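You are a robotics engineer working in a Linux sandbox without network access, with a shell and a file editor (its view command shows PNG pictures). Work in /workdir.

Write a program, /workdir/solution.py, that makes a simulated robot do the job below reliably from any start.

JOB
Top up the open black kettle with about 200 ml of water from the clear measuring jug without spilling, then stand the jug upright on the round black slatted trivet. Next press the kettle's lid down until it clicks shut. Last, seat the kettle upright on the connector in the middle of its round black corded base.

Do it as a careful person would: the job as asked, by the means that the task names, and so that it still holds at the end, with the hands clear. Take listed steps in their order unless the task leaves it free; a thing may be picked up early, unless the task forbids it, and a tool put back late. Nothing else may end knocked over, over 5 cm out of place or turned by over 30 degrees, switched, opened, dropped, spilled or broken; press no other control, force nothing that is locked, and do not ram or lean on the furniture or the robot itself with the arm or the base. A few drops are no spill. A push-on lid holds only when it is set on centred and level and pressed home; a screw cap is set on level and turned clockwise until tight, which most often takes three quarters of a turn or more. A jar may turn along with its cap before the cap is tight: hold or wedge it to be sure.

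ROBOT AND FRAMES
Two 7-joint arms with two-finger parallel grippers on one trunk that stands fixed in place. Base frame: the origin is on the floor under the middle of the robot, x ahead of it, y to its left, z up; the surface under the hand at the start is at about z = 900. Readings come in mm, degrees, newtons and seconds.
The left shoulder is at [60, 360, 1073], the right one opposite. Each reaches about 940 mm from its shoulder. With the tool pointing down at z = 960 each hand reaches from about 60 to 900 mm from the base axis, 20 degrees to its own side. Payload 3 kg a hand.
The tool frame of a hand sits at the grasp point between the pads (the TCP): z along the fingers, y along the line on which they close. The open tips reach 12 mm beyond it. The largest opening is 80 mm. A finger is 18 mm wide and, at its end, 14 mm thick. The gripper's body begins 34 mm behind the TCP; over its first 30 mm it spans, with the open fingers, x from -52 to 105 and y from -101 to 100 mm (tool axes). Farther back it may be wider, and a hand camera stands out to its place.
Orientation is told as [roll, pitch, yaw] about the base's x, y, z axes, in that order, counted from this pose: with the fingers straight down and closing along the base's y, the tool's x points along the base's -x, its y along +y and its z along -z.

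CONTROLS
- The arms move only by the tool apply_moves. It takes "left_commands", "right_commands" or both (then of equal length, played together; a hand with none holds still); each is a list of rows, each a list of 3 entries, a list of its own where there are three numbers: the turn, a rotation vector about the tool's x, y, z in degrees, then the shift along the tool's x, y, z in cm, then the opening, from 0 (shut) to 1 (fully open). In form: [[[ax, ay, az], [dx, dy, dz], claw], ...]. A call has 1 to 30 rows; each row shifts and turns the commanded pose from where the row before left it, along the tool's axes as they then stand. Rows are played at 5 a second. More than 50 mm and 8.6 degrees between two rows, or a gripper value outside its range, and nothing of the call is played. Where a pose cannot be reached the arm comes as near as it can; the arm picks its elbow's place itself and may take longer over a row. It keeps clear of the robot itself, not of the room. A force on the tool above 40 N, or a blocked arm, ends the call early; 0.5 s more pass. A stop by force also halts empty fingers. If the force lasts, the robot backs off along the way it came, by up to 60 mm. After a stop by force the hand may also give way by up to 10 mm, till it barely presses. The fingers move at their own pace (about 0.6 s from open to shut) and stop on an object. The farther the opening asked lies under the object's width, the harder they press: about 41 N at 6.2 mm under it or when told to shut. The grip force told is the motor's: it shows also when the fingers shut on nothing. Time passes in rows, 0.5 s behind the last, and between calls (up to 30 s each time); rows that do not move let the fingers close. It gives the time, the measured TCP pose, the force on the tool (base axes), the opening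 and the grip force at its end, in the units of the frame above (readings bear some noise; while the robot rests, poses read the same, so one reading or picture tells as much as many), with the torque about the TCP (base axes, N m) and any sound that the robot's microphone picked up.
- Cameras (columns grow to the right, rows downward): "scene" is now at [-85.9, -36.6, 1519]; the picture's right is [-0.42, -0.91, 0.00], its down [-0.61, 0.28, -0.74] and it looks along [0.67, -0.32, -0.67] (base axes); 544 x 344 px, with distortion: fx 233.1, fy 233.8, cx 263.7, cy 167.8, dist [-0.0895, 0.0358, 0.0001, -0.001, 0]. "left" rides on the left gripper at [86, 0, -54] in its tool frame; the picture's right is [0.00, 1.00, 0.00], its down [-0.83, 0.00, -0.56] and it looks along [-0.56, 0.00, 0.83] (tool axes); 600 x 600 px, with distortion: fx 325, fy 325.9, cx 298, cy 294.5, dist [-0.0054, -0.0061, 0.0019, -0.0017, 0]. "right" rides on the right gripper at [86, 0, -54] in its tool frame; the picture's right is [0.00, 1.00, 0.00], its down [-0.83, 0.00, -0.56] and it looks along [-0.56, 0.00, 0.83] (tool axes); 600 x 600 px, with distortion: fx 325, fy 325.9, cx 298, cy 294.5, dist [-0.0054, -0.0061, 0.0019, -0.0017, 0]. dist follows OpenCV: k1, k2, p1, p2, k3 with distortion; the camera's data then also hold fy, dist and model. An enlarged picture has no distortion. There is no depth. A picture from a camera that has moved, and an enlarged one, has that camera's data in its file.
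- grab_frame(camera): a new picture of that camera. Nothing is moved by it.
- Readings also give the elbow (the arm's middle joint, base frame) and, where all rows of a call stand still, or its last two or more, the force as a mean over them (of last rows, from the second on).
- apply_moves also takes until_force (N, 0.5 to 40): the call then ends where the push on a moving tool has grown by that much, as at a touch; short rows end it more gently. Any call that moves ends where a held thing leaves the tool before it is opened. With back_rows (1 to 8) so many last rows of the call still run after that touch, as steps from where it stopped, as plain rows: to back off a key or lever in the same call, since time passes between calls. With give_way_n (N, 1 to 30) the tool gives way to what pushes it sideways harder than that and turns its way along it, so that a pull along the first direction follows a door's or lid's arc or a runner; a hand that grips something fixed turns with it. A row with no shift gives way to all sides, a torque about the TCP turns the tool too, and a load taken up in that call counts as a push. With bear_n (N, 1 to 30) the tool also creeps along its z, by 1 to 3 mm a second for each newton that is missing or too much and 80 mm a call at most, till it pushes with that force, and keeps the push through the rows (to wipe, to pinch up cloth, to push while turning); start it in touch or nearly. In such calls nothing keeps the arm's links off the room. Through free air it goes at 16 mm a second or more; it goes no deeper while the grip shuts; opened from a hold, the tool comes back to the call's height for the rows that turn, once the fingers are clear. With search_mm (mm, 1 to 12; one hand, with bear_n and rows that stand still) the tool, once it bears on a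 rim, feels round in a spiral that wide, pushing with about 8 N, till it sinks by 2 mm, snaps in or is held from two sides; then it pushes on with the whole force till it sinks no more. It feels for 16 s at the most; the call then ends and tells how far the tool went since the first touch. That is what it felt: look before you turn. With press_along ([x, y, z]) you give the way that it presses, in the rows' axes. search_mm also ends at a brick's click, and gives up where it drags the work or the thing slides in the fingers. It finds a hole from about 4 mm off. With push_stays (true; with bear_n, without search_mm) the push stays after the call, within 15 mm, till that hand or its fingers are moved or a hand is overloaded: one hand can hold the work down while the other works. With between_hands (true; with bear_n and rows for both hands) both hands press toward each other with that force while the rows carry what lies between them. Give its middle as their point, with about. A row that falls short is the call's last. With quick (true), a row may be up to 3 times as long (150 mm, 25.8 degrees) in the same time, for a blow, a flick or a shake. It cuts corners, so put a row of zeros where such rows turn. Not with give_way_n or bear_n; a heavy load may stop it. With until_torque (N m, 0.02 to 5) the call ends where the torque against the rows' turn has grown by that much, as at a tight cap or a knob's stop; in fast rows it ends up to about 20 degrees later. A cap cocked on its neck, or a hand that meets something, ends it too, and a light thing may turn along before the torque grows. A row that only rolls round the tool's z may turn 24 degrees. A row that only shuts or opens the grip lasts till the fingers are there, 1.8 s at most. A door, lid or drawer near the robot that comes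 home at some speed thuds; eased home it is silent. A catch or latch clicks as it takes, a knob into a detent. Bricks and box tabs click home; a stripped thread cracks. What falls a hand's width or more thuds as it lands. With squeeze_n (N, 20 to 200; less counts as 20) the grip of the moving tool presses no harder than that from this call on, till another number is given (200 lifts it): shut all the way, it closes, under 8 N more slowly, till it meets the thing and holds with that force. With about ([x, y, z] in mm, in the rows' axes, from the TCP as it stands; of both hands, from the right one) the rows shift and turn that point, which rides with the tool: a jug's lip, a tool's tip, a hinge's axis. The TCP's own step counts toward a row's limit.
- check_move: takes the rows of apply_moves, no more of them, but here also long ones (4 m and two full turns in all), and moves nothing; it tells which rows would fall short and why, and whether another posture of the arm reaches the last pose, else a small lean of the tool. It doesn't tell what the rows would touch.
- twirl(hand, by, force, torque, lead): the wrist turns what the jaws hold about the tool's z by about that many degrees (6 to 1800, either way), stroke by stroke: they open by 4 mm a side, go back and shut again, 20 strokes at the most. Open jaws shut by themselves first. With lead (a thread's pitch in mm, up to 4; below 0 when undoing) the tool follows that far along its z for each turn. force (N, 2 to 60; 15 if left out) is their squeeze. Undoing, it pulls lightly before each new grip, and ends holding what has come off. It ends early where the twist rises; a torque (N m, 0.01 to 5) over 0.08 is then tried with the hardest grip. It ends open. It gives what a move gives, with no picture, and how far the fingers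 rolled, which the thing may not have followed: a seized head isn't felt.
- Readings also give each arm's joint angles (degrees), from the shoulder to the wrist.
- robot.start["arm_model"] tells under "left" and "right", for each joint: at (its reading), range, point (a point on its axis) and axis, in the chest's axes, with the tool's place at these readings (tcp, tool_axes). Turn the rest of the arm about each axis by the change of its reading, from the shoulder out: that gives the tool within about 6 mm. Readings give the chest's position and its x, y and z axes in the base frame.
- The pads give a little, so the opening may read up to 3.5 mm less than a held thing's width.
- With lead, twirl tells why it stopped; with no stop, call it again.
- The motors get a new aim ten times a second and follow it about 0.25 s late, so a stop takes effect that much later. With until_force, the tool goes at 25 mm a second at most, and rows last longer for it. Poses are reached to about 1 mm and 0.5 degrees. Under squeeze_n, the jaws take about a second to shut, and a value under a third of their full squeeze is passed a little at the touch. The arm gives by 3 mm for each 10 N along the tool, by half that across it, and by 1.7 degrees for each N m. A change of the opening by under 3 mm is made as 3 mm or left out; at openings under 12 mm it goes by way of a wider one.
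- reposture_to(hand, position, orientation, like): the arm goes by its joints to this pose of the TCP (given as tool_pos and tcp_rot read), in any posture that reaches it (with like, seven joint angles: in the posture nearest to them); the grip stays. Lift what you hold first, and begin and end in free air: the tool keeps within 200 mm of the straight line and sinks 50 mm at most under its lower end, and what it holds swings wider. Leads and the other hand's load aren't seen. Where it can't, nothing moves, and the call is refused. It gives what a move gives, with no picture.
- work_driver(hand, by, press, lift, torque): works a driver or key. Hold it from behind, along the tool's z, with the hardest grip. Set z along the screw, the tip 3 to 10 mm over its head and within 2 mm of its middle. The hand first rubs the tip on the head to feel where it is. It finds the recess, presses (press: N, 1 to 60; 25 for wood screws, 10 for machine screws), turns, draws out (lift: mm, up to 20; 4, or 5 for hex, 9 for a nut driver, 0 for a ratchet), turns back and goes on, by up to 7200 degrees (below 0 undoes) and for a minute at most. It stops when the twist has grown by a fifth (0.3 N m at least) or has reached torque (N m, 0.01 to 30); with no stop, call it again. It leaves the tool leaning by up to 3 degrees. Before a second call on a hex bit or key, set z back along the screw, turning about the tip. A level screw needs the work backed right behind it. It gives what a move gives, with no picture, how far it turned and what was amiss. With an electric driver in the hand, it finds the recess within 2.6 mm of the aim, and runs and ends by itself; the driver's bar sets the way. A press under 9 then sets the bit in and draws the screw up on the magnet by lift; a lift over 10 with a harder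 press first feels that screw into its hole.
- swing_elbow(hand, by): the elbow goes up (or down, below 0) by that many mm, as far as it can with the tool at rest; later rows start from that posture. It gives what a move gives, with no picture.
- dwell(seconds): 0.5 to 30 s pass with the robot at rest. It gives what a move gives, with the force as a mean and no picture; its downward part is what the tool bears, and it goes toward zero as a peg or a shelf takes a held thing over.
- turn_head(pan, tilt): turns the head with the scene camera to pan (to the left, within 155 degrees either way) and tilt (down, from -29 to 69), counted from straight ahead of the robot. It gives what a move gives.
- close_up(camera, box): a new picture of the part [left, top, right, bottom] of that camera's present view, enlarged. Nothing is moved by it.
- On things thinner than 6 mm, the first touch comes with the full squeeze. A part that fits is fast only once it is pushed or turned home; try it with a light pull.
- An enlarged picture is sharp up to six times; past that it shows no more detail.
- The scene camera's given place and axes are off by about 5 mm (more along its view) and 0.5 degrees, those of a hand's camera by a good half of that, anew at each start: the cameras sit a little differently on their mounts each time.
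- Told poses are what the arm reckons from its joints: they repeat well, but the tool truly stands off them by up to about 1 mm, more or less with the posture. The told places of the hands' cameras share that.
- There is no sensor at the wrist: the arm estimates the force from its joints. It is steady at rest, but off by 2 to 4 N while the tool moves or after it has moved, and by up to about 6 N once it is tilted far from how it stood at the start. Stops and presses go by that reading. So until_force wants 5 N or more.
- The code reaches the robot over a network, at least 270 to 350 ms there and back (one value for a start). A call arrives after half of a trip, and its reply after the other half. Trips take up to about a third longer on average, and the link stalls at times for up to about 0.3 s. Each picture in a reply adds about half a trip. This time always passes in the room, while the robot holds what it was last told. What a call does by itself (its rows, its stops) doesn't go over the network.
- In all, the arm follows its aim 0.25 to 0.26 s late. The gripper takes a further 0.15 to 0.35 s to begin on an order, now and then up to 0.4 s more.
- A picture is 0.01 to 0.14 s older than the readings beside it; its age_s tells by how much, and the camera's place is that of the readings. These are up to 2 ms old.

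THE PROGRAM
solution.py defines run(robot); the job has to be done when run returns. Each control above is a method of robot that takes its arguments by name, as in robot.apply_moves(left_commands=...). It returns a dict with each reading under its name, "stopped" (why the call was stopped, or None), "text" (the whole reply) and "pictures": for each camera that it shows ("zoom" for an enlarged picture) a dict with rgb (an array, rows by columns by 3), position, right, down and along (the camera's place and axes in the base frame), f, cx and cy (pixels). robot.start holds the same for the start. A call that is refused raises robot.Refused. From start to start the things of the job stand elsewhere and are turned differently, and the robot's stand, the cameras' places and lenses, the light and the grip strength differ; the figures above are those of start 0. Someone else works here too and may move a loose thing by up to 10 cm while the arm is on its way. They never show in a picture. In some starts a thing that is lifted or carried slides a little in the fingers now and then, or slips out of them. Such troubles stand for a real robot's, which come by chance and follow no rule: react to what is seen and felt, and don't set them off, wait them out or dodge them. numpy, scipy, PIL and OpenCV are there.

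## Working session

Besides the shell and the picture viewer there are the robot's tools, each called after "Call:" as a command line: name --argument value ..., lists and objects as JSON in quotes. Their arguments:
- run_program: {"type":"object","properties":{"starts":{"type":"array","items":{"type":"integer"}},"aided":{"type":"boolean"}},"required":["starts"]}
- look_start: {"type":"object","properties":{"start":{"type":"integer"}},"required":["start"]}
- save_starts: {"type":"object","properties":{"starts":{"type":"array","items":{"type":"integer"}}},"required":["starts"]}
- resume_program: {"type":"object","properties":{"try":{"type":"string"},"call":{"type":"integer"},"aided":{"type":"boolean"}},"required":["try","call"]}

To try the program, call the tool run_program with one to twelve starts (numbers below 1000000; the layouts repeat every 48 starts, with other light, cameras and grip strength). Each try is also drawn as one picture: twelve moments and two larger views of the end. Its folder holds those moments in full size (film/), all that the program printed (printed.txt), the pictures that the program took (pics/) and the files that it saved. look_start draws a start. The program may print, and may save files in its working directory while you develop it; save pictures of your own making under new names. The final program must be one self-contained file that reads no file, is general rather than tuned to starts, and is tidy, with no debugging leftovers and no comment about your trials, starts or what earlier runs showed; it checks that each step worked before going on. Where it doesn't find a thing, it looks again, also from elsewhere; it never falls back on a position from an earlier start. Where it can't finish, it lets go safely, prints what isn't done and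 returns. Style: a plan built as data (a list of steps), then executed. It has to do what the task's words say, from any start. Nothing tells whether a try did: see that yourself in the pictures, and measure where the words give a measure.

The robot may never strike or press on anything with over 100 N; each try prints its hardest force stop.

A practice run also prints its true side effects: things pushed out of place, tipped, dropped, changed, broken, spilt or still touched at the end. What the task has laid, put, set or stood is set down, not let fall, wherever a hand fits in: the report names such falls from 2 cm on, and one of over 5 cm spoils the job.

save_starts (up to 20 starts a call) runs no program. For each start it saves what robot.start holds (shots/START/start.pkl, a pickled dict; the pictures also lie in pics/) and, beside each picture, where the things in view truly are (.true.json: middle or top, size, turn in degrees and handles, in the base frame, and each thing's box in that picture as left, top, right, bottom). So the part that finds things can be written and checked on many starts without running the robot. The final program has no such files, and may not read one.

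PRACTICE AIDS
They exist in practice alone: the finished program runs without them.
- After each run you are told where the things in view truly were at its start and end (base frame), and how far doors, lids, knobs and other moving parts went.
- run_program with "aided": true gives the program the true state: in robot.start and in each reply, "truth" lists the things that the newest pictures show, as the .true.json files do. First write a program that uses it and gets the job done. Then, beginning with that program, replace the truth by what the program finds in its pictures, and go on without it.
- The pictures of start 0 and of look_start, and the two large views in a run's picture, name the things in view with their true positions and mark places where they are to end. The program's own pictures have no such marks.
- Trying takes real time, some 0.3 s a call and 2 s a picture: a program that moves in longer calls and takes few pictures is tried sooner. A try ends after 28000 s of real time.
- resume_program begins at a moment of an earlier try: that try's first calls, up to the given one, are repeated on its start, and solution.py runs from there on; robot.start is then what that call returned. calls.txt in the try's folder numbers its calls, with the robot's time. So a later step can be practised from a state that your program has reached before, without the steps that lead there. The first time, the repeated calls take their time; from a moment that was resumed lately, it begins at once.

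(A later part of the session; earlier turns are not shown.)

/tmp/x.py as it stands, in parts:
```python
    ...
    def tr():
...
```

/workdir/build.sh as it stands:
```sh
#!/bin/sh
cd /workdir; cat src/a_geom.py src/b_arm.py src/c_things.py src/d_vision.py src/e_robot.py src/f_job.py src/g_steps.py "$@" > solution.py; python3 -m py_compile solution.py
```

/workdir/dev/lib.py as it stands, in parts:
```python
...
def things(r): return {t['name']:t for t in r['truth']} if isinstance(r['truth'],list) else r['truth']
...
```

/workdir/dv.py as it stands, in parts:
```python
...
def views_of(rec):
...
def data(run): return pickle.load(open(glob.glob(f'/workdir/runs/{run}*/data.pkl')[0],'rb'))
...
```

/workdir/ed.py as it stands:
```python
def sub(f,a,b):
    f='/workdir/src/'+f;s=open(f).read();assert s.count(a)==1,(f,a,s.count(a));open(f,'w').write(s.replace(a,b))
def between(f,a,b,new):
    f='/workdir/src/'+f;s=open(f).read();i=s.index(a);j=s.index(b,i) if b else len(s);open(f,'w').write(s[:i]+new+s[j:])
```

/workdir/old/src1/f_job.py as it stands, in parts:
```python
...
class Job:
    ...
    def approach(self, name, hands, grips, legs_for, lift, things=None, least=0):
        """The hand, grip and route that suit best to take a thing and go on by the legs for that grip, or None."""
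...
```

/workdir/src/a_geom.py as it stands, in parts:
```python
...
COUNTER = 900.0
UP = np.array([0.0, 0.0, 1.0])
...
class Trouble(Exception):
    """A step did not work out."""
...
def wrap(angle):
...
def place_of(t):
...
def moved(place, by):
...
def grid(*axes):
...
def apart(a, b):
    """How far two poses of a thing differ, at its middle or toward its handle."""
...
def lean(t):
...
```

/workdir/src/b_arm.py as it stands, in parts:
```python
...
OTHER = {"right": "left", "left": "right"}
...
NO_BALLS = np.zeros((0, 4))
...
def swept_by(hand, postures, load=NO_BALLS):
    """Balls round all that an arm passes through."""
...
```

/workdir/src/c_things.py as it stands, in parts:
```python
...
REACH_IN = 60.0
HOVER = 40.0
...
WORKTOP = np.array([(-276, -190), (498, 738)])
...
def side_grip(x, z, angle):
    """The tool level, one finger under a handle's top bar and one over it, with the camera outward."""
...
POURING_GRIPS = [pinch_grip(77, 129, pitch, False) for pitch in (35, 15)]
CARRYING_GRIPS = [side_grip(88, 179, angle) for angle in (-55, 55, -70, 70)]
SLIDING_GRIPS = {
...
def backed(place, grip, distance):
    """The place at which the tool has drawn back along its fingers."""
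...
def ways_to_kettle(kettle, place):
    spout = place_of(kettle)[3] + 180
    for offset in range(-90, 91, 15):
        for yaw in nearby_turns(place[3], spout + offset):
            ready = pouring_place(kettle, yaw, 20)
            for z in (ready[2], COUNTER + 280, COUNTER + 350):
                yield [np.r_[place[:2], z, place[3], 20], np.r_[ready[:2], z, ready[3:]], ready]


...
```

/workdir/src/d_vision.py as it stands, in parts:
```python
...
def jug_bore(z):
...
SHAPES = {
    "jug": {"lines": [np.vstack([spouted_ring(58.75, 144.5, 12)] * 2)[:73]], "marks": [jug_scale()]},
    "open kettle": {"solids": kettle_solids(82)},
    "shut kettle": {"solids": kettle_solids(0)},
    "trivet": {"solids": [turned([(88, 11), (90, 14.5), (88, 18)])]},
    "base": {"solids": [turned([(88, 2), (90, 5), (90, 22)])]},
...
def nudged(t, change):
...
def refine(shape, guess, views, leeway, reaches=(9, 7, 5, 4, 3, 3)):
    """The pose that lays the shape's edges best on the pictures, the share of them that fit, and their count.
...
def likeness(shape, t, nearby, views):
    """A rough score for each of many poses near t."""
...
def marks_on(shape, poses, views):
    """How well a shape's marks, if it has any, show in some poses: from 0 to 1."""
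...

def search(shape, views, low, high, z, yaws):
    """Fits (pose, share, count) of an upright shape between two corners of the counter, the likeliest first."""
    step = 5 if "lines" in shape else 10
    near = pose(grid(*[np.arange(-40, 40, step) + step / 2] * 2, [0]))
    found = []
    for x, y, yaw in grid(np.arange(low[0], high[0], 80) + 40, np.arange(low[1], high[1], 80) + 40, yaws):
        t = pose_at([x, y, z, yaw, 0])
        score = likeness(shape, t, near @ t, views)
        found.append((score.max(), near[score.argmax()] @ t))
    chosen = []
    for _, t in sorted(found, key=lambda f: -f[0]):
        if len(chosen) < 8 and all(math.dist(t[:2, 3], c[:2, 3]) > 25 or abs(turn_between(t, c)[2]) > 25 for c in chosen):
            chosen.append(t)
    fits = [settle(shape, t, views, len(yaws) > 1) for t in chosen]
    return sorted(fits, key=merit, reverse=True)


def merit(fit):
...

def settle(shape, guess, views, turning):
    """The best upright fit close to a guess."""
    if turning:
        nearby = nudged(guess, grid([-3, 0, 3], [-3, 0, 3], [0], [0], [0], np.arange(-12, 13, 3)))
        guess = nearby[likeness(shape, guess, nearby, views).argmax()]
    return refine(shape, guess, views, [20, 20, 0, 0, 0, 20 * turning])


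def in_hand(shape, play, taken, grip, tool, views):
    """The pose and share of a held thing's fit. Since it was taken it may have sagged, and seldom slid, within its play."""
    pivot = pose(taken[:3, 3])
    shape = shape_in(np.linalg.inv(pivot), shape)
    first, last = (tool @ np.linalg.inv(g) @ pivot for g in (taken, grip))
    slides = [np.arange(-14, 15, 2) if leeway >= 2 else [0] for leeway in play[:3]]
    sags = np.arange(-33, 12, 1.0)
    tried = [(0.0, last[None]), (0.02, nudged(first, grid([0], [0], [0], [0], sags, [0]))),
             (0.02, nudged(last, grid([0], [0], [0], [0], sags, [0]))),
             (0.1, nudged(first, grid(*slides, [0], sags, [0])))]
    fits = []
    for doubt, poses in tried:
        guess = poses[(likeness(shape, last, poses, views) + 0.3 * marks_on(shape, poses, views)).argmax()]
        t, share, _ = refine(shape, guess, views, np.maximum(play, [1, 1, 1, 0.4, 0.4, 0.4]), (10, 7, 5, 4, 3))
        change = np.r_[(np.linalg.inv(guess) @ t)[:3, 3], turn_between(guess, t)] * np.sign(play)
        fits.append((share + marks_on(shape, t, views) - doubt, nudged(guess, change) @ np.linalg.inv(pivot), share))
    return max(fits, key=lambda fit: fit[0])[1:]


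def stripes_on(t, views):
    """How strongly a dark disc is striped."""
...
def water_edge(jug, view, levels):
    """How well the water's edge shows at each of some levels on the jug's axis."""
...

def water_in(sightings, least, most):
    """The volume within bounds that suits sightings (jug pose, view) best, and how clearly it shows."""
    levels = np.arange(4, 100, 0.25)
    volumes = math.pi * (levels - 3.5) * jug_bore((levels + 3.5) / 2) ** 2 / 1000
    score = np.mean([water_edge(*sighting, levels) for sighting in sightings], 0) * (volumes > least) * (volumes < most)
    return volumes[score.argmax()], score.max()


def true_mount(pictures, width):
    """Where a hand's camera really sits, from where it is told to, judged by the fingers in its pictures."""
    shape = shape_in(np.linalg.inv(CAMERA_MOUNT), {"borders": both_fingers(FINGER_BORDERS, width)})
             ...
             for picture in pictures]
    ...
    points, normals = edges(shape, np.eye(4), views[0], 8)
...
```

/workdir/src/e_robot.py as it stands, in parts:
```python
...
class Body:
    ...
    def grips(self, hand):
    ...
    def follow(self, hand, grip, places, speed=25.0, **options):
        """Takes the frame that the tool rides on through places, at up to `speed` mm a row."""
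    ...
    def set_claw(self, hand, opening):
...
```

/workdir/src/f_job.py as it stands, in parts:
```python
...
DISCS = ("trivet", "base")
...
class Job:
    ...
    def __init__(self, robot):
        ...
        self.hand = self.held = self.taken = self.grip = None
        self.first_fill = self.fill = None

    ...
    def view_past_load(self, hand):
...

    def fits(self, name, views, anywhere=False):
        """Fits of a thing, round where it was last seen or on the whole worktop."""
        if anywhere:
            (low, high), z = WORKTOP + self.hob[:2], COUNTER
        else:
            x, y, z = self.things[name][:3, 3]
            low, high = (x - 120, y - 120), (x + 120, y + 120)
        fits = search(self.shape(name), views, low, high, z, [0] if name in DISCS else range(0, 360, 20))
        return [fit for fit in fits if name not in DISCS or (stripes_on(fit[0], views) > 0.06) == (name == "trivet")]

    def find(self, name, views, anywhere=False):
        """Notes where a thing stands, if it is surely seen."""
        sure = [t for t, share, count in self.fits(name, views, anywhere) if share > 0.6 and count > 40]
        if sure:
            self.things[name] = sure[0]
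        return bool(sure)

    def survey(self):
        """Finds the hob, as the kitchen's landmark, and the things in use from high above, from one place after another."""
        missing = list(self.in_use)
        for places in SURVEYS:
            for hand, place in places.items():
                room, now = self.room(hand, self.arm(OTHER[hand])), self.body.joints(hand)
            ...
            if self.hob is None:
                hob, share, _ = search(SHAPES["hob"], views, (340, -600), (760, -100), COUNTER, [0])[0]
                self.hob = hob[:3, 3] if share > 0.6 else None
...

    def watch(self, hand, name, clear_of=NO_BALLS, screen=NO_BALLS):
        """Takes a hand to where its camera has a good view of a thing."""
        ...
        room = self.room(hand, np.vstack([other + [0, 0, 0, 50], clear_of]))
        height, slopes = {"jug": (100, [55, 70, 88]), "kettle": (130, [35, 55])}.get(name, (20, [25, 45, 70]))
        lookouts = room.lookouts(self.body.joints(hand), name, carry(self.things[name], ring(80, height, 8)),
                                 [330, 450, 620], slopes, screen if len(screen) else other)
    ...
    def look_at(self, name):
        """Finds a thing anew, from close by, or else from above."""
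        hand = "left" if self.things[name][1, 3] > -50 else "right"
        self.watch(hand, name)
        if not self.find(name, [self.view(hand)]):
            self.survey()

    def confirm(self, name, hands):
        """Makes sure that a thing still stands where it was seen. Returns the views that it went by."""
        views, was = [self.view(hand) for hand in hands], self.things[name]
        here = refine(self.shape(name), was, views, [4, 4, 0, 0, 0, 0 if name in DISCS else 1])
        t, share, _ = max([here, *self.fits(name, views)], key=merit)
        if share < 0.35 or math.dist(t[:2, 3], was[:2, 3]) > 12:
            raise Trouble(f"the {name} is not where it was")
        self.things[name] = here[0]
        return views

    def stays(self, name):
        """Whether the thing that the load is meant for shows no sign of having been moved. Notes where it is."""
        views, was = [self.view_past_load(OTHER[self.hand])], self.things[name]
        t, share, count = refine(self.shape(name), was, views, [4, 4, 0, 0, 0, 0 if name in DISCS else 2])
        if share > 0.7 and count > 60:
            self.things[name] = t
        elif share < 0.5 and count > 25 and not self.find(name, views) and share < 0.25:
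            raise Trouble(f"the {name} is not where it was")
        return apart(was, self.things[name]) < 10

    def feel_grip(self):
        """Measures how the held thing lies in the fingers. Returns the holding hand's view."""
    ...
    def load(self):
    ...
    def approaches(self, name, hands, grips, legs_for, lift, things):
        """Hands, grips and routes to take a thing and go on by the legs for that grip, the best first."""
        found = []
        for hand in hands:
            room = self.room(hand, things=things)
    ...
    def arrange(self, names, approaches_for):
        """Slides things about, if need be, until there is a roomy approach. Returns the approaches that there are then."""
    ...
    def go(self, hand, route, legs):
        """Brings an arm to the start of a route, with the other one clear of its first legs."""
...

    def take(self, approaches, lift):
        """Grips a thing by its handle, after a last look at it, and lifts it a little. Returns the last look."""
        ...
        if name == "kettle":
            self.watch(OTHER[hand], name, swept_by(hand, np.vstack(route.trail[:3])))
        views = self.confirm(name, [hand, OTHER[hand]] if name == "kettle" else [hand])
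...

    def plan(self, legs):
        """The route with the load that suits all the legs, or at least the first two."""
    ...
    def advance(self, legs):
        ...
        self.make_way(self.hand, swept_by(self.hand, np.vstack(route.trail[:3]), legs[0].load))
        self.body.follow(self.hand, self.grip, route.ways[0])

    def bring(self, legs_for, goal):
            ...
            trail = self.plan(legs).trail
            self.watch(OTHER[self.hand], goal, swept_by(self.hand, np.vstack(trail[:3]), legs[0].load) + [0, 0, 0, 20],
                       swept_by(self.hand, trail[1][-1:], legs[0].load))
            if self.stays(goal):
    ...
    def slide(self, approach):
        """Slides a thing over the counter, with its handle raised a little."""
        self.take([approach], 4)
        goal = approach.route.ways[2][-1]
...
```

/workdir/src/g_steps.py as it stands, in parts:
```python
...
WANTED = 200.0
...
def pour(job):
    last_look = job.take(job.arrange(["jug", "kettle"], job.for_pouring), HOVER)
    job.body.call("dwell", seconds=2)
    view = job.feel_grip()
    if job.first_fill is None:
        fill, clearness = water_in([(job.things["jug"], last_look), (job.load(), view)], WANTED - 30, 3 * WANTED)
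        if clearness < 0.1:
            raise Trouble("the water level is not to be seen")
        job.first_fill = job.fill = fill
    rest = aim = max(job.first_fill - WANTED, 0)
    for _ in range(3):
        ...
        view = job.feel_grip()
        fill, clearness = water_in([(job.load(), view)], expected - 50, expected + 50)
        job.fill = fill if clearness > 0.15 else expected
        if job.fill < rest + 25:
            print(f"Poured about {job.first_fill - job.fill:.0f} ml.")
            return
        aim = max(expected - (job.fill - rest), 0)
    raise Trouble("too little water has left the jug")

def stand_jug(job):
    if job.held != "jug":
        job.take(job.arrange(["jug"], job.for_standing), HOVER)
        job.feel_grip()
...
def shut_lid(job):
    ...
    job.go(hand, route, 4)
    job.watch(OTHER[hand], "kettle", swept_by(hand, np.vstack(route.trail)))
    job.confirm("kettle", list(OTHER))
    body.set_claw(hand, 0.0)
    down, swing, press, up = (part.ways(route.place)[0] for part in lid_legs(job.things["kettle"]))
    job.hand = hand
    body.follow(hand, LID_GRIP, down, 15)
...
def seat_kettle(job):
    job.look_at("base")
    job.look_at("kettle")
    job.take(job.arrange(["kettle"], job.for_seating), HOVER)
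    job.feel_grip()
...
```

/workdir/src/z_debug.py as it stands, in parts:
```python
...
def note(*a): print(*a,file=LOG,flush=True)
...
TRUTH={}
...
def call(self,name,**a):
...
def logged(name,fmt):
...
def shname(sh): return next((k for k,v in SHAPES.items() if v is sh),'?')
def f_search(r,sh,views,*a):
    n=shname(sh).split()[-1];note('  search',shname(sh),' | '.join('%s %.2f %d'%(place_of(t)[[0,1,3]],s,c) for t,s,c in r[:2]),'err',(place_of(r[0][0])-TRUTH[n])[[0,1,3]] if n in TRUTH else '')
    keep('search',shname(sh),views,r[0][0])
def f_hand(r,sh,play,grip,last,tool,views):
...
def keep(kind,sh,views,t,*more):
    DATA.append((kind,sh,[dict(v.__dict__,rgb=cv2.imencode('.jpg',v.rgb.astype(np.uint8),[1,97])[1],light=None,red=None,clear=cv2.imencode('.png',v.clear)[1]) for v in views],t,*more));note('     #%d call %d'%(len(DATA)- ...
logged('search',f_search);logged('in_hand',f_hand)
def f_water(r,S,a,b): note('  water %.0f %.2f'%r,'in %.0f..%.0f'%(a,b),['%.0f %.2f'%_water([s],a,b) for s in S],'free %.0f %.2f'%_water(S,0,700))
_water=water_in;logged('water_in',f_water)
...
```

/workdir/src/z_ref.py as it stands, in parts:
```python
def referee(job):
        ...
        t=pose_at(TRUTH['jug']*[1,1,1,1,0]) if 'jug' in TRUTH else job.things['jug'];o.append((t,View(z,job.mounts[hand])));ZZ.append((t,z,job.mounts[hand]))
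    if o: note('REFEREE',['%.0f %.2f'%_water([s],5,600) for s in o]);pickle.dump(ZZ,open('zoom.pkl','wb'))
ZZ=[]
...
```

```bash
cd /workdir && cat > /tmp/e.py <<'E'
from ed import *
sub('c_things.py','side_grip(88, 179, angle) for angle in (-55, 55, -70, 70)','side_grip(81, 179, angle) for angle in (-55, 55, -66, 66)')
sub('c_things.py','yield [np.r_[place[:2], z, place[3], 20], np.r_[ready[:2]','yield [np.r_[place[:2], z, place[3:]], np.r_[ready[:2]')
between('d_vision.py','def settle(','def in_hand','''def settle(shape, guess, views, turning):
    """The best upright fit close to a guess. A marked shape is otherwise almost round, so it may face anywhere."""
    if "marks" in shape:
        guess = refine(shape, guess, views, [20, 20, 0, 0, 0, 0])[0]
        facings = nudged(guess, grid([0], [0], [0], [0], [0], range(0, 360, 4)))
        score = [likeness(shape, t, t[None], views)[0] for t in facings] + 0.1 * marks_on(shape, facings, views)
        guess = facings[score.argmax()]
    if turning:
        nearby = nudged(guess, grid([-3, 0, 3], [-3, 0, 3], [0], [0], [0], np.arange(-12, 13, 3)))
        guess = nearby[likeness(shape, guess, nearby, views).argmax()]
    return refine(shape, guess, views, [20, 20, 0, 0, 0, 3 if "marks" in shape else 20 * turning])


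''')
E
PYTHONPATH=. python3 /tmp/e.py; cat > ts.py <<'E'
# replay standing-jug searches: ts.py run...
import sys,re;A=sys.argv[1:];sys.argv=['x']
exec(open('/workdir/dv.py').read().split("if __name__")[0])
def nums(s): return np.array(re.findall(r'-?\d+\.?\d*',s),float)
for run in A:
    D=data(run);L=open(glob.glob(f'/workdir/runs/{run}*/log.txt')[0]).read().split('\n');print(run)
    for l,m in zip(L,L[1:]):
        if 'search jug' not in l or 'err [' not in l: continue
        i=int(nums(m)[0]);r=D[i];err=nums(l.split('err')[1]);tr=place_of(r[3])[[0,1,3]]-err;V=views_of(r);t0=time.time()
        F=search(SHAPES['jug'],V,tr[:2]-120,tr[:2]+120,r[3][2,3],[0]);t,s,c=F[0]
        e=place_of(t)[[0,1,3]]-tr;e[2]=wrap(e[2]);o=[f for f in F if math.dist(f[0][:2,3],t[:2,3])>20]
        fac=nudged(t,grid([0],[0],[0],[0],[0],range(0,360,2)));mk=marks_on(SHAPES['jug'],fac,V)
        print(' #%d'%i,len(V),'old',err,'new',e,'%.2f %d'%(s,c),'marks %.2f best %.2f at %d other %.2f'%(mk[0],mk.max(),wrap(2*mk.argmax()),mk[20:-20].max()),'2nd %.2f'%(o[0][1] if o else 0),'%.1fs'%(time.time()-t0))
E
OMP_NUM_THREADS=1 python3 ts.py 024_start4 024_start9 024_start10 023_start11 023_start7 020_start2 2>&1 | cut -c1-150
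```

```text
024_start4
 #2 2 old [-3.1 -2.1 -0.3] new [-2.8 -2.2  2.2] 0.96 69 marks 0.06 best 0.06 at 2 other 0.01 2nd 0.24 0.8s
 #5 1 old [-2.2 -0.7 19.4] new [-2.2 -0.7 -0.2] 0.86 209 marks 0.69 best 0.69 at 0 other 0.05 2nd 0.46 0.6s
 #6 1 old [-2.2 -0.5 -1. ] new [-2.1 -0.5 -0.4] 0.92 62 marks 0.16 best 0.16 at 2 other 0.03 2nd 0.75 0.5s
 #7 1 old [ -0.8  -0.6 -29.3] new [-0.8 -0.6 -3.7] 0.90 193 marks 0.33 best 0.35 at 2 other 0.05 2nd 0.33 0.6s
 #10 2 old [-40.6 -26.   38.1] new [48.3 93.4 -3.1] 0.27 110 marks 0.00 best 0.02 at 118 other 0.02 2nd 0.26 0.7s
 #11 2 old [ 490.  -184.1  -61.5] new [-36.3  50.6 127.6] 0.27 128 marks 0.00 best 0.02 at 66 other 0.02 2nd 0.24 0.9s
 #14 2 old [-34.1  -3.6 192.8] new [ 50.7  36.2 -19.2] 0.50 60 marks 0.00 best 0.01 at -100 other 0.01 2nd 0.32 0.9s
 #15 2 old [ 219.3 -275.5  125.5] new [ 50.6  36.  -19.2] 0.52 60 marks 0.00 best 0.01 at -100 other 0.01 2nd 0.32 0.9s
 #19 2 old [ 242.1 -193.3   74.9] new [48.5 94.3 37. ] 0.34 107 marks 0.01 best 0.02 at 94 other 0.02 2nd 0.28 0.8s
 #20 2 old [ 489.8 -193.8  -40.7] new [48.4 94.4 37. ] 0.35 107 marks 0.01 best 0.02 at 94 other 0.02 2nd 0.31 0.8s
 #23 2 old [ 204.4 -217.9  145.3] new [  50.4   36.6 -147.2] 0.48 60 marks 0.00 best 0.01 at 10 other 0.01 2nd 0.29 0.9s
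 #25 2 old [ 231.4 -142.7  236.2] new [41.  -2.9 37.4] 0.28 117 marks 0.04 best 0.08 at 80 other 0.08 2nd 0.26 0.6s
 #26 2 old [ 487.6 -200.6  131. ] new [48.3 94.6  9.3] 0.31 108 marks 0.00 best 0.02 at -98 other 0.02 2nd 0.27 0.6s
 #29 2 old [ 217.2 -276.3  -49.2] new [  50.3   37.1 -167.5] 0.55 60 marks 0.00 best 0.01 at 78 other 0.01 2nd 0.29 0.9s
024_start9
 #2 2 old [-0.3 -2.2  0. ] new [-0.5 -2.2 -0.5] 0.94 100 marks 0.01 best 0.01 at 0 other 0.01 2nd 0.40 0.9s
 #5 1 old [-0.2 -0.7 38.6] new [-0.4 -0.7  2.2] 0.90 208 marks 0.41 best 0.43 at -2 other 0.02 2nd 0.38 0.6s
 #6 1 old [-0.1 -1.3  0.6] new [-0.1 -1.4 -0.6] 0.94 62 marks 0.14 best 0.14 at 4 other 0.02 2nd 0.74 0.4s
 #7 1 old [0.3 0.4 6.8] new [0.3 0.4 1.4] 0.94 188 marks 0.27 best 0.27 at -2 other 0.01 2nd 0.23 0.6s
 #17 2 old [-0.1  2.1 23.6] new [-0.1  2.   1.2] 0.88 246 marks 0.50 best 0.50 at 0 other 0.08 2nd 0.37 1.0s
024_start10
 #2 2 old [ 1.3 -0.9  0.8] new [ 1.3 -0.8 -1.7] 0.98 122 marks 0.03 best 0.04 at 16 other 0.02 2nd 0.26 0.9s
 #5 1 old [ 0.4  0.6 22.2] new [0.4 0.6 2. ] 0.86 193 marks 0.61 best 0.64 at -2 other 0.05 2nd 0.34 0.6s
 #15 2 old [ -0.3   0.7 -14.1] new [-0.3  0.7  3.6] 0.81 234 marks 0.29 best 0.36 at -6 other 0.18 2nd 0.30 1.0s
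023_start11
 #2 2 old [0.7 0.6 0.3] new [ 0.7  0.6 -0. ] 0.96 77 marks 0.01 best 0.01 at 6 other 0.00 2nd 0.30 0.9s
 #5 1 old [ 0.7  0.9 49.2] new [ 0.7  0.8 -2. ] 0.76 185 marks 0.22 best 0.23 at 2 other 0.03 2nd 0.47 0.6s
 #15 1 old [ 0.1  0.4 -1.2] new [ 0.1  0.4 -0.6] 0.92 97 marks 0.05 best 0.06 at 16 other 0.03 2nd 0.31 0.5s
 #16 1 old [ -0.1   0.2 -17.1] new [-0.1  0.2 -1.3] 0.77 182 marks 0.34 best 0.34 at 0 other 0.03 2nd 0.29 0.6s
 #26 1 old [ 0.1  0.4 -5.8] new [ 0.1  0.3 -0.5] 0.92 96 marks 0.05 best 0.05 at 0 other 0.03 2nd 0.30 0.5s
 #27 1 old [ -0.2   0.4 -24.1] new [-0.2  0.4 -1.5] 0.77 183 marks 0.30 best 0.30 at 0 other 0.04 2nd 0.37 0.6s
 #37 1 old [-0.1  0.3  0.4] new [-0.   0.3 -0.5] 0.95 105 marks 0.01 best 0.01 at 170 other 0.01 2nd 0.25 0.5s
 #38 1 old [ -0.1   0.7 -10.8] new [-0.1  0.7 -1.2] 0.84 183 marks 0.36 best 0.36 at 0 other 0.04 2nd 0.30 0.6s
 #48 1 old [0.4 0.3 0.8] new [0.4 0.3 0.2] 0.93 106 marks 0.01 best 0.01 at -154 other 0.01 2nd 0.34 0.5s
023_start7
 #2 2 old [0.5 2.4 0.2] new [ 0.6  2.4 -0.5] 0.98 123 marks 0.02 best 0.03 at 4 other 0.01 2nd 0.19 0.9s
 #5 1 old [-0.6  1.9 14.5] new [-0.6  1.9 -1.7] 0.93 181 marks 0.50 best 0.50 at 0 other 0.02 2nd 0.33 0.6s
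020_start2
 #2 2 old [2.1 1.3 0.7] new [1.9 1.2 2.8] 0.82 66 marks 0.10 best 0.10 at -4 other 0.02 2nd 0.32 0.9s
 #5 1 old [1.1 0.7 1.3] new [ 1.1  0.7 -1. ] 0.70 183 marks 0.61 best 0.61 at 0 other 0.03 2nd 0.25 0.6s
 #17 2 old [ 2.3  1.8 -0.6] new [2.2 1.9 0.5] 0.82 67 marks 0.03 best 0.04 at 16 other 0.01 2nd 0.43 0.9s
 #20 1 old [  1.1   0.5 -14.9] new [ 1.1  0.5 -1. ] 0.90 181 marks 0.35 best 0.35 at 0 other 0.03 2nd 0.42 0.5s
 #39 2 old [ 0.3 -0.2  9.2] new [ 0.3 -0.2  0.2] 0.78 301 marks 0.26 best 0.26 at -2 other 0.05 2nd 0.25 1.1s
```

```bash
cd /workdir && cat > /tmp/e.py <<'E'
from ed import *
between('f_job.py','    def fits(self','    def survey','''    def fits(self, name, views, anywhere=False):
        """Fits of a thing, the likeliest first, on the whole worktop or round where it was last seen."""
        shape, turning = self.shape(name), name == "kettle"
        if anywhere:
            fits = search(shape, views, *(WORKTOP + self.hob[:2]), COUNTER, turning)
        else:
            was = self.things[name]
            unmoved = settle(shape, was, views, turning)
            fits = sorted([unmoved, *search(shape, views, was[:2, 3] - 120, was[:2, 3] + 120, was[2, 3], turning)],
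                          key=lambda fit: merit(fit) + 0.1 * (fit is unmoved), reverse=True)
        return [(t, share, count) for t, share, count in fits
                if (t[0, 3] < self.hob[0] or t[1, 3] > self.hob[1])
                and (name not in DISCS or (stripes_on(t, views) > 0.06) == (name == "trivet"))]

    def find(self, name, views, anywhere=False):
        """Notes where a thing stands, if it is surely seen."""
        sure = [t for t, share, count in self.fits(name, views, anywhere) if share > 0.65 and count > 40]
        if sure:
            self.things[name] = sure[0]
        return bool(sure)

''')
sub('f_job.py','COUNTER, [0])[0]','COUNTER, False)[0]')
sub('d_vision.py','def search(shape, views, low, high, z, yaws):','def search(shape, views, low, high, z, turning):')
sub('d_vision.py','''    found = []
    for x, y, yaw in grid(np.arange(low[0], high[0], 80) + 40, np.arange(low[1], high[1], 80) + 40, yaws):''','''    found, yaws = [], range(0, 360, 20) if turning else [0]
    for x, y, yaw in grid(np.arange(low[0], high[0], 80) + 40, np.arange(low[1], high[1], 80) + 40, yaws):''')
sub('d_vision.py','len(yaws) > 1)','turning)')
between('f_job.py','    def confirm(','    def feel_grip','''    def confirm(self, name, hands):
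        """Makes sure that a thing still stands where it was seen. Returns the views that it went by."""
        views = [self.view(hand) for hand in hands]
        for t, share, _ in self.fits(name, views)[:1]:
            if share > 0.4 and apart(t, self.things[name]) < 18:
                self.things[name] = t
                return views
        raise Trouble(f"the {name} is not where it was")

    def stays(self, name):
        """Whether the thing that the load is meant for shows no sign of having been moved. If it was, notes where to."""
        views, was = [self.view_past_load(OTHER[self.hand])], self.things[name]
        t, share, count = refine(self.shape(name), was, views, [4, 4, 0, 0, 0, 0 if name in DISCS else 2])
        if share > 0.7 and count > 60 and apart(t, was) > 7:
            self.things[name] = t
        elif share < 0.5 and count > 25 and not self.find(name, views) and share < 0.25:
            raise Trouble(f"the {name} is not where it was")
        return apart(was, self.things[name]) < 7

''')
sub('f_job.py','def watch(self, hand, name, clear_of=NO_BALLS, screen=NO_BALLS):','def watch(self, hand, name, slopes, clear_of=NO_BALLS, screen=NO_BALLS):')
sub('f_job.py','''        height, slopes = {"jug": (100, [55, 70, 88]), "kettle": (130, [35, 55])}.get(name, (20, [25, 45, 70]))
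''','''        height = {"jug": 100, "kettle": 130}.get(name, 20)
''')
sub('f_job.py','        self.watch(hand, name)\n','        self.watch(hand, name, STEEP)\n')
sub('f_job.py','self.watch(OTHER[hand], name, swept_by','self.watch(OTHER[hand], name, SLANTING, swept_by')
sub('f_job.py','''self.watch(OTHER[self.hand], goal, swept_by(self.hand, np.vstack(trail[:3]), legs[0].load) + [0, 0, 0, 20],
                       swept_by''','''self.watch(OTHER[self.hand], goal, SLANTING,
                       swept_by(self.hand, np.vstack(trail[:3]), legs[0].load) + [0, 0, 0, 20],
                       swept_by''')
sub('g_steps.py','job.watch(OTHER[hand], "kettle", swept_by','job.watch(OTHER[hand], "kettle", SLANTING, swept_by')
sub('f_job.py','DISCS = ','STEEP, SLANTING = (55, 70, 85), (28, 42, 56)\nDISCS = ')
sub('f_job.py','self.body.follow(self.hand, self.grip, route.ways[0])','self.body.follow(self.hand, self.grip, route.ways[0], 15)')
sub('g_steps.py','''    job.look_at("kettle")\n''','')
sub('g_steps.py','''    job.confirm("kettle", list(OTHER))


def clear''','''    views = job.confirm("kettle", list(OTHER))
    kettle = refine(job.shape("kettle"), job.things["kettle"], views, [3, 3, 2, 2, 2, 1])[0]
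    if math.dist(kettle[:2, 3], job.things["base"][:2, 3]) > 10 or lean(kettle) > 7:
        raise Trouble("the kettle does not sit in its base")


def clear''')
sub('g_steps.py','''    last_look = job.take(job.arrange(["jug", "kettle"], job.for_pouring), HOVER)
    job.body.call("dwell", seconds=2)
    view = job.feel_grip()
    if job.first_fill is None:
        fill, clearness = water_in([(job.things["jug"], last_look), (job.load(), view)], WANTED - 30, 3 * WANTED)
        if clearness < 0.1:
            raise Trouble("the water level is not to be seen")
        job.first_fill = job.fill = fill
''','''    view = job.reach(job.arrange(["jug", "kettle"], job.for_pouring))
    if job.first_fill is None:
        fill, clearness = water_in(job.things["jug"], view, WANTED - 30, 3 * WANTED)
        if clearness < 0.1:
            raise Trouble("the water level is not to be seen")
        job.first_fill = fill
    job.take("jug", HOVER)
    job.feel_grip()
''')
sub('g_steps.py','''        fill, clearness = water_in([(job.load(), view)], expected - 50, expected + 50)
        job.fill = fill if clearness > 0.15 else expected
        if job.fill < rest + 25:
            print(f"Poured about {job.first_fill - job.fill:.0f} ml.")
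            return
        aim = max(expected - (job.fill - rest), 0)
''','''        seen, clearness = water_in(job.load(), view, 0, job.first_fill + 30)
        left = max(expected, seen) if clearness > 0.2 else expected
        if left < rest + 30:
            print(f"Poured about {job.first_fill - left:.0f} ml.")
            return
        aim = max(expected - (left - rest), 0)
''')
sub('f_job.py','self.first_fill = self.fill = None','self.first_fill = None')
between('d_vision.py','def water_in(','def true_mount','''def water_in(jug, view, least, most):
    """The volume within bounds that suits a view of the jug best, and how clearly it shows."""
    levels = np.arange(4, 100, 0.25)
    volumes = math.pi * (levels - 3.5) * jug_bore((levels + 3.5) / 2) ** 2 / 1000
    score = water_edge(jug, view, levels) * (volumes > least) * (volumes < most)
    return volumes[score.argmax()], score.max()


''')
between('f_job.py','    def take(self','    def plan(','''    def reach(self, approaches):
        """Brings an open hand before a thing's handle, and has a last look at the thing. Returns that hand's view."""
        if not approaches:
            raise Trouble("it is out of reach")
        name, hand, grip, route = approaches[0]
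        self.body.set_claw(hand, 0.7)
        self.go(hand, route, 2)
        if name == "kettle":
            self.watch(OTHER[hand], name, SLANTING, swept_by(hand, np.vstack(route.trail[:3])))
        views = self.confirm(name, [hand, OTHER[hand]] if name == "kettle" else [hand])
        self.hand, self.taken, self.grip = hand, grip, grip
        return views[0]

    def take(self, name, lift):
        """Grips the thing that the hand has reached for, and lifts it a little."""
        place = place_of(self.things[name])
        self.body.follow(self.hand, self.grip, [backed(place, self.grip, REACH_IN - 10), place], 15)
        self.body.set_claw(self.hand, 0.0)
        if not self.body.grips(self.hand):
            raise Trouble(f"the fingers missed the {name}'s handle")
        self.held = name
        self.body.follow(self.hand, self.grip, [moved(place, lift * UP)], 8)

''')
sub('f_job.py','self.take([approach], 4)','self.reach([approach])\n        self.take(approach.name, 4)')
sub('g_steps.py','job.take(job.arrange(["jug"], job.for_standing), HOVER)','job.reach(job.arrange(["jug"], job.for_standing))\n        job.take("jug", HOVER)')
sub('g_steps.py','job.take(job.arrange(["kettle"], job.for_seating), HOVER)','job.reach(job.arrange(["kettle"], job.for_seating))\n    job.take("kettle", HOVER)')
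between('z_debug.py','def f_water','_water=','''def f_water(r,t,v,a,b): note('  water %.0f %.2f'%r,'in %.0f..%.0f'%(a,b))
''')
sub('z_ref.py','_water([s],5,600)','_water(*s,5,600)')
sub('z_debug.py',"    keep('search',shname(sh),views,r[0][0])","    keep('search',shname(sh),views,r[0][0],TRUTH.get(n))")
sub('z_debug.py',"logged('search',f_search);","""_refine=refine
def refine(sh,g,views,leeway,*a):
    r=_refine(sh,g,views,leeway,*a)
    if list(leeway)==[3,3,2,2,2,1]: note('  seated',place_of(r[0]),'lean %.1f'%lean(r[0]),'%.2f %d'%r[1:],'base',_J[0].things['base'][:2,3],'true',TRUTH.get('kettle'),TRUTH.get('base'))
    if list(leeway)[:2]==[4,4]: note('   still',shname(sh),'%.2f %d'%r[1:],'by %.1f'%apart(g,r[0]));keep('stays',shname(sh),views,r[0])
    return r
logged('search',f_search);""")
E
PYTHONPATH=. python3 /tmp/e.py && sed -i 's/r\[3\]\[2,3\],\[0\])/r[3][2,3],False)/' ts.py && ./build.sh src/z_debug.py src/z_ref.py && cat > sm.sh <<'E'
#!/bin/sh
# short log
for f in /workdir/runs/$1*/log.txt; do echo "## $f"; grep -E 'REFEREE|water|TROUBLE|slid|seated|let go|took|  ! (apply|refused)|^end|stays.*False' $f | grep -v -E 'heard: click|as much as was asked|let go  F' | cut -c1-${2:-150}; done
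E
chmod +x sm.sh
```

```text
(no output)
```

Call:
run_program --starts '[4,10,1,17]' --aided true

```text
start 4: the program ran to its end; ended at 362 s after 147 calls; force stops 0; side effects: none; picture: runs/027_start4/film.png
truly, at the start (base frame, mm): measuring jug middle [371.0, -346.0, 972.0], turned -176.0 degrees; kettle middle [460.0, 153.0, 998.0], turned 69.0 degrees; trivet top [611.0, -226.0, 918.0], turned 112.0 degrees; kettle lid middle [467.0, 174.0, 1156.0], turned to 81.8 degrees (shut 0.0, open 82.0); kettle base top [755.0, 236.0, 917.0], turned -106.0 degrees
truly, at the end (base frame, mm): measuring jug middle [610.0, -213.0, 990.0], turned 84.0 degrees; kettle middle [746.0, 209.0, 1014.0], turned -108.0 degrees; kettle lid middle [755.0, 235.0, 1115.0], turned to -0.0 degrees (shut 0.0, open 82.0); tap spout middle [712.0, 590.0, 1172.0], turned to 0.0 degrees (shut 0.0, open 60.0); slotted turner middle [433.0, -620.0, 916.0], turned 0.0 degrees; whisk middle [390.0, -700.0, 926.0], turned 0.0 degrees; left zone key middle [574.0, -590.0, 905.0], slid to -0.0 (shut 0.0, open 2.0)
truly, parts that move: kettle lid turns from 0 (shut) to 82 (open) degrees: 81.8 at the start, -0 to 81.8 on the way, -0 at the end; hob power key slides from 0 (shut) to 2 (open) mm: -0 at the start, -0 to -0 on the way, -0 at the end; minus key slides from 0 (shut) to 2 (open) mm: -0 at the start, -0 to -0 on the way, -0 at the end; plus key slides from 0 (shut) to 2 (open) mm: -0 at the start, -0 to -0 on the way, -0 at the end; top drawer unit drawer slides from 0 (shut) to 635 (open) mm: 0 at the start, 0 to 0 on the way, 0 at the end; kettle switch turns from 0 (shut) to 14 (open) degrees: 0 at the start, 0 to 0 on the way, 0 at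 the end; second drawer unit drawer slides from 0 (shut) to 635 (open) mm: 0 at the start, 0 to 0 on the way, 0 at the end; left zone key slides from 0 (shut) to 2 (open) mm: -0 at the start, -0 to -0 on the way, -0 at the end
Poured about 200 ml.
Done.

start 10: the program ran to its end; ended at 437 s after 191 calls; force stops 0; side effects: none; picture: runs/027_start10/film.png
truly, at the start (base frame, mm): measuring jug middle [370.0, -204.0, 972.0], turned 70.0 degrees; kettle middle [447.0, 61.0, 998.0], turned -41.0 degrees; trivet top [630.0, -208.0, 918.0], turned 111.0 degrees; kettle lid middle [464.0, 48.0, 1156.0], turned to 81.8 degrees (shut 0.0, open 82.0); kettle base top [931.0, 264.0, 917.0], turned -25.0 degrees
truly, at the end (base frame, mm): measuring jug middle [640.0, -222.0, 990.0], turned -50.0 degrees; kettle middle [912.0, 246.0, 1014.0], turned -139.0 degrees; kettle lid middle [934.0, 264.0, 1115.0], turned to -0.0 degrees (shut 0.0, open 82.0); tap spout middle [712.0, 590.0, 1172.0], turned to 0.0 degrees (shut 0.0, open 60.0); slotted turner middle [433.0, -620.0, 916.0], turned 0.0 degrees; whisk middle [390.0, -700.0, 926.0], turned 0.0 degrees; left zone key middle [574.0, -590.0, 905.0], slid to -0.0 (shut 0.0, open 2.0)
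truly, parts that move: kettle lid turns from 0 (shut) to 82 (open) degrees: 81.8 at the start, -0 to 82 on the way, -0 at the end; hob power key slides from 0 (shut) to 2 (open) mm: -0 at the start, -0 to -0 on the way, -0 at the end; minus key slides from 0 (shut) to 2 (open) mm: -0 at the start, -0 to -0 on the way, -0 at the end; plus key slides from 0 (shut) to 2 (open) mm: -0 at the start, -0 to -0 on the way, -0 at the end; left zone key slides from 0 (shut) to 2 (open) mm: -0 at the start, -0 to -0 on the way, -0 at the end; kettle switch turns from 0 (shut) to 14 (open) degrees: 0 at the start, 0 to 0 on the way, 0 at the end; right zone key slides from 0 (shut) to 2 (open) mm: -0 at the start, -0 to -0 on the way, -0 at the end; top drawer unit drawer slides from 0 (shut) to 635 (open) mm: 0 at the start, 0 to 0 on the way, 0 at the end
Trouble while trying to pour 200 ml from the jug into the kettle: the right hand was stopped: stopped in row 4 (right hand): the held thing left the tool; the commanded pose is now the measured one.
Poured about 199 ml.
Done.

start 1: the program ran to its end; ended at 223 s after 73 calls; force stops 0; side effects: kettle tipped; spilled 18 ml or g; something was spilt; picture: runs/027_start1/film.png
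truly, at the start (base frame, mm): measuring jug middle [404.0, -275.0, 972.0], turned -38.0 degrees; kettle middle [468.0, 178.0, 998.0], turned -111.0 degrees; trivet top [730.0, -194.0, 918.0], turned -109.0 degrees; kettle lid middle [460.0, 157.0, 1156.0], turned to 81.8 degrees (shut 0.0, open 82.0); kettle base top [737.0, 219.0, 917.0], turned -59.0 degrees; tap spout middle [712.0, 640.0, 1172.0], turned to 0.0 degrees (shut 0.0, open 60.0)
truly, at the end (base frame, mm): measuring jug middle [404.0, -275.0, 972.0], turned -38.0 degrees; kettle middle [640.0, -21.0, 1002.0], turned -42.0 degrees; trivet top [730.0, -194.0, 918.0], turned -109.0 degrees; kettle lid middle [671.0, -52.0, 1097.0], turned to -0.0 degrees (shut 0.0, open 82.0); kettle base top [739.0, 220.0, 917.0], turned -59.0 degrees; tap spout middle [712.0, 640.0, 1172.0], turned to 0.0 degrees (shut 0.0, open 60.0); whisk middle [390.0, -650.0, 926.0], turned 0.0 degrees; slotted turner middle [433.0, -570.0, 916.0], turned 0.0 degrees; right zone key middle [574.0, -650.0, 905.0], slid to -0.0 (shut 0.0, open 2.0)
truly, parts that move: kettle lid turns from 0 (shut) to 82 (open) degrees: 81.8 at the start, -0 to 81.9 on the way, -0 at the end; tap spout turns from 0 (shut) to 60 (open) degrees: 0 at the start, 0 to 0 on the way, 0 at the end; hob power key slides from 0 (shut) to 2 (open) mm: -0 at the start, -0 to -0 on the way, -0 at the end; kettle switch turns from 0 (shut) to 14 (open) degrees: 0 at the start, 0 to 0 on the way, -0 at the end; top drawer unit drawer slides from 0 (shut) to 635 (open) mm: 0 at the start, 0 to 0 on the way, 0 at the end; minus key slides from 0 (shut) to 2 (open) mm: -0 at the start, -0 to -0 on the way, -0 at the end; plus key slides from 0 (shut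) to 2 (open) mm: -0 at the start, -0 to -0 on the way, -0 at the end; right zone key slides from 0 (shut) to 2 (open) mm: -0 at the start, -0 to -0 on the way, -0 at the end
Trouble while trying to pour 200 ml from the jug into the kettle: apply_moves was refused: row 1 steps farther than a row can; nothing moved.
Trouble while trying to pour 200 ml from the jug into the kettle: the left hand fell short.
Trouble while trying to pour 200 ml from the jug into the kettle: not found: kettle.
Trouble while trying to pour 200 ml from the jug into the kettle: not found: kettle.
Not done: pour 200 ml from the jug into the kettle; stand the jug on the trivet; press the kettle's lid shut; seat the kettle on its base; ref.

start 17: the program ran to its end; ended at 572 s after 268 calls; force stops 0; side effects: none; picture: runs/027_start17/film.png
truly, at the start (base frame, mm): measuring jug middle [398.0, -232.0, 972.0], turned -120.0 degrees; kettle middle [341.0, 59.0, 998.0], turned 137.0 degrees; trivet top [626.0, 5.0, 918.0], turned -163.0 degrees; kettle lid middle [325.0, 74.0, 1156.0], turned to 81.8 degrees (shut 0.0, open 82.0); kettle base top [868.0, 410.0, 923.0], turned 139.0 degrees
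truly, at the end (base frame, mm): measuring jug middle [633.0, -7.0, 990.0], turned -54.0 degrees; kettle middle [344.0, 45.0, 998.0], turned 137.0 degrees; kettle lid middle [364.0, 26.0, 1099.0], turned to -0.0 degrees (shut 0.0, open 82.0); kettle base top [887.0, 406.0, 922.0], turned 136.0 degrees; tap spout middle [662.0, 640.0, 1172.0], turned to 0.0 degrees (shut 0.0, open 60.0); whisk middle [340.0, -650.0, 926.0], turned 0.0 degrees; slotted turner middle [383.0, -570.0, 916.0], turned 0.0 degrees; right zone key middle [524.0, -650.0, 905.0], slid to -0.0 (shut 0.0, open 2.0); left zone key middle [524.0, -540.0, 905.0], slid to -0.0 (shut 0.0, open 2.0)
truly, parts that move: kettle lid turns from 0 (shut) to 82 (open) degrees: 81.8 at the start, -0 to 81.8 on the way, -0 at the end; hob power key slides from 0 (shut) to 2 (open) mm: -0 at the start, -0 to -0 on the way, -0 at the end; minus key slides from 0 (shut) to 2 (open) mm: -0 at the start, -0 to -0 on the way, -0 at the end; plus key slides from 0 (shut) to 2 (open) mm: -0 at the start, -0 to -0 on the way, -0 at the end; left zone key slides from 0 (shut) to 2 (open) mm: -0 at the start, -0 to -0 on the way, -0 at the end; right zone key slides from 0 (shut) to 2 (open) mm: -0 at the start, -0 to -0 on the way, -0 at the end; top drawer unit drawer slides from 0 (shut) to 635 (open) mm: 0 at the start, 0 to 0 on the way, 0 at the end; kettle switch turns from 0 (shut) to 14 (open) degrees: 0 at the start, 0 to 0 on the way, 0 at the end
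Poured about 202 ml.
Trouble while trying to seat the kettle on its base: something is in the way under the kettle.
Trouble while trying to seat the kettle on its base: something is in the way under the kettle.
Trouble while trying to seat the kettle on its base: something is in the way under the kettle.
Trouble while trying to seat the kettle on its base: something is in the way under the kettle.
Not done: seat the kettle on its base; ref.
```

```bash
cd /workdir; ./sm.sh 027 165; echo; sed -n '8,40p' runs/027_start1/log.txt | grep -v '^     #' | cut -c1-230 | head -24
```

```text
## /workdir/runs/027_start1/log.txt
REFEREE ['297 0.25', '293 0.26']
  took kettle 24.5 42.6 F [3.4, -1.2, -10.3]
   ! refused apply_moves s refused: row 1 steps farther than a row can; nothing moved None [  58.7  -46.7  -22.5  173.8 -163.4   41.7 -119.7] -> 0 0 other [118.9 -28
TROUBLE apply_moves was refused: row 1 steps farther than a row can; nothing moved call 30
  let go [ 439.2  148.6  909.  -156.9    0.2] F [2.5, -0.5, -11.5] call 30
   ! apply_moves None ['left hand out of reach, approached as far as the arm can: row 1 (row 1: joint 4, 5 at its end (1 is at the shoulder); short by 12.0 mm and 0.
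end t 223.2
## /workdir/runs/027_start10/log.txt
REFEREE ['285 0.19', '289 0.18']
  water 287 0.40 in 170..600
  took jug 21.9 25.4 F [0.3, -2.2, -5.4]
   ! apply_moves stopped in row 4 (right hand): the held thing left the tool; the commanded pose is now the measured one []
TROUBLE the right hand was stopped: stopped in row 4 (right hand): the held thing left the tool; the commanded pose is now the measured one call 30
  let go [ 375.2 -186.   962.3   72.2   14.2] F [-1.4, 0.6, -0.1] call 30
  took kettle 25.1 25.6 F [2.1, 3.0, -8.1]
  let go [421.9  80.4 900.   39.5  -0.3] F [3.4, 1.1, -8.6] call 55
  slid ('kettle', 'left', [81.0, 0.0, 179.0], [-0.6, -0.8, -0.0], 'ease 11.0 cost 14.3', [419.0, 140.0, 900.0, 39.0, 0.0]) to [424.   80.1 900.   39.4   0. ] is [422
  took jug 21.9 24.8 F [-0.1, -0.9, -3.4]
  water 74 0.32 in 0..317
  let go [ 629.4 -210.1  918.9  -50.4   -0.5] F [0.9, 0.1, 8.8] call 106
  took kettle 24.0 24.6 F [-0.7, 0.9, -6.0]
  let go [410.9  65.  906.2  99.5  -0.5] F [-3.2, 3.5, -1.1] call 139
  slid ('kettle', 'left', [110.0, 0.0, 173.0], [-0.4, 0.0, -0.9], 'ease 16.8 cost 0.4', [407.0, 89.0, 954.0, 100.0, 0.0]) to [411.2  64.2 900.   99.8   0. ] is [404.
  took kettle 25.1 25.3 F [1.9, 3.9, -12.0]
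  let go [ 932.2  262.7  916.9 -139.6   -0.5] F [1.3, -2.7, -5.9] call 170
  seated [ 935.1  267.7  918.1 -139.5   -1.1] lean 1.1 0.68 367 base [932.  264.1] true [ 935.8  266.7  916.  -139.     0. ] [931. 264. 911.   0.   0.]
REFEREE ['80 0.17', '87 0.23']
end t 436.7
## /workdir/runs/027_start17/log.txt
REFEREE ['269 0.19', '279 0.27']
  water 258 0.39 in 170..600
  took jug 22.0 23.0 F [0.6, 2.3, -4.7]
  water 43 0.41 in 0..288
  let go [625.    2.9 919.8 -52.9  -0.6] F [1.4, 0.2, 6.0] call 66
  took kettle 26.0 23.1 F [-0.2, -0.7, -11.5]
TROUBLE something is in the way under the kettle call 112
  let go [365.5  36.7 900.5 131.6  -0.5] F [-0.9, -2.4, -9.0] call 121
  took kettle 25.7 23.4 F [-1.0, -1.0, -12.1]
TROUBLE something is in the way under the kettle call 160
  let go [364.6  31.2 900.6 133.6  -0.9] F [1.3, -1.6, -8.9] call 169
  took kettle 25.7 23.5 F [-0.9, -1.7, -11.5]
TROUBLE something is in the way under the kettle call 206
  let go [363.5  29.3 900.1 134.1  -0.6] F [-0.5, -1.0, -7.9] call 215
  took kettle 26.0 22.6 F [-0.2, -1.0, -10.7]
TROUBLE something is in the way under the kettle call 253
  let go [365.8  24.7 900.9 137.4  -0.8] F [0.1, -1.2, -7.8] call 262
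end t 571.8
## /workdir/runs/027_start4/log.txt
REFEREE ['299 0.22', '293 0.18']
  took jug 21.8 28.0 F [0.9, -0.6, -4.4]
  let go [ 378.8 -210.8  902.1  -38.3   -0.4] F [2.8, -2.7, 3.2] call 30
  slid ('jug', 'left', [78.0, 0.0, 129.0], [0.0, 0.0, -1.0], 'ease 20.0 cost 4.3', [380.0, -210.0, 960.0, -39.0, 0.0]) to [ 380.  -210.   900.   -38.5    0. ] is [ 3
  water 285 0.35 in 170..600
  took jug 21.8 28.2 F [-0.6, -1.0, -3.4]
  water 74 0.34 in 0..315
  let go [ 608.3 -230.1  918.7   83.5   -0.5] F [2.5, -1.3, 5.5] call 80
  took kettle 29.4 27.9 F [-3.1, -2.6, -12.7]
  let go [ 756.6  236.   916.4 -107.    -0.5] F [5.9, -0.7, -6.2] call 130
  seated [ 753.5  238.7  917.8 -109.    -0.9] lean 1.0 0.76 364 base [754.6 235. ] true [ 755.7  239.   916.  -108.     0. ] [755. 236. 911.   0.   0.]
REFEREE ['86 0.17']
end t 361.7

  search trivet [ 729.3 -195.     0. ] 0.99 101 | [728.7 212.2  -0. ] 0.79 100 err [-0.7 -1.   0. ]
  search base [736.8 217.4  -0. ] 0.93 103 | [ 733.  -196.2   -0. ] 0.71 104 err [-0.2 -1.6 -0. ]
== ref t 5.1 call 5
   ! posture off [ 30.1   0.7  43.5 135.7 -37.7 102.3  52.3] [ 10.3   0.  -10.3  -0.    0.    0.1   0.2]
   ! posture off [ 30.1   0.7  43.5 135.7 -37.7 102.3  52.3] [ 10.3  -0.1 -10.4  -0.    0.1  -0.    0.1]
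REFEREE ['297 0.25', '293 0.26']
== pour 200 ml from the jug into the kettle t 36.2 call 16
  watch right kettle [ 510.   19. 1195.] 6.3s
  search open kettle [ 484.4  210.5 -115.9] 0.44 670 | [ 474.9  214.6 -108. ] 0.39 615 err [ 5.1  3.1 -4.9]
  confirmed kettle [ 477.7  208.6  900.  -111.3    0. ] true [ 479.3  207.4  900.  -111.     0. ]
  took kettle 24.5 42.6 F [3.4, -1.2, -10.3]
   ! refused apply_moves s refused: row 1 steps farther than a row can; nothing moved None [  58.7  -46.7  -22.5  173.8 -163.4   41.7 -119.7] -> 0 0 other [118.9 -28.6 -75.7 114.2   5.5  52.8 -62.5]
TROUBLE apply_moves was refused: row 1 steps farther than a row can; nothing moved call 30
  let go [ 439.2  148.6  909.  -156.9    0.2] F [2.5, -0.5, -11.5] call 30
   ! apply_moves None ['left hand out of reach, approached as far as the arm can: row 1 (row 1: joint 4, 5 at its end (1 is at the shoulder); short by 12.0 mm and 0.0 degrees)']
   ! reposture_to None ['heard: click']
   ! reposture_to None ['heard: thud']
  search open kettle [551.4  44.4 -61.2] 0.22 259 | [564.7  41.5  56.6] 0.18 290 err [-65.2  44.4 -19.2]
  search open kettle [ 728.7  227.8 -137.1] 0.46 179 | [661.  -29.4 -99.1] 0.35 287 err [112.1 227.7 -95.1]
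  search jug [ 391.6 -266.4  -37.4] 0.96 104 | [ 279.2 -293.4   -4.1] 0.25 81 err [-0.2 -1.   0.6]
  search trivet [ 729.6 -194.8   -0. ] 0.90 101 | [748.  -73.2   0. ] 0.36 86 err [-0.4 -0.8 -0. ]
  search base [738.7 218.2  -0. ] 0.92 102 | [737.9 218.1  -0. ] 0.92 101 err [-0.3 -1.8 -0. ]
  search open kettle [556.7  82.4 -23.5] 0.19 336 | [503.1  45.5  20.4] 0.18 388 err [-59.9  82.3  18.5]
  search open kettle [629.4 -22.5 151.1] 0.32 297 | [623.3 -11.5 -23.9] 0.30 319 err [ 12.8 -22.5 193.1]
```

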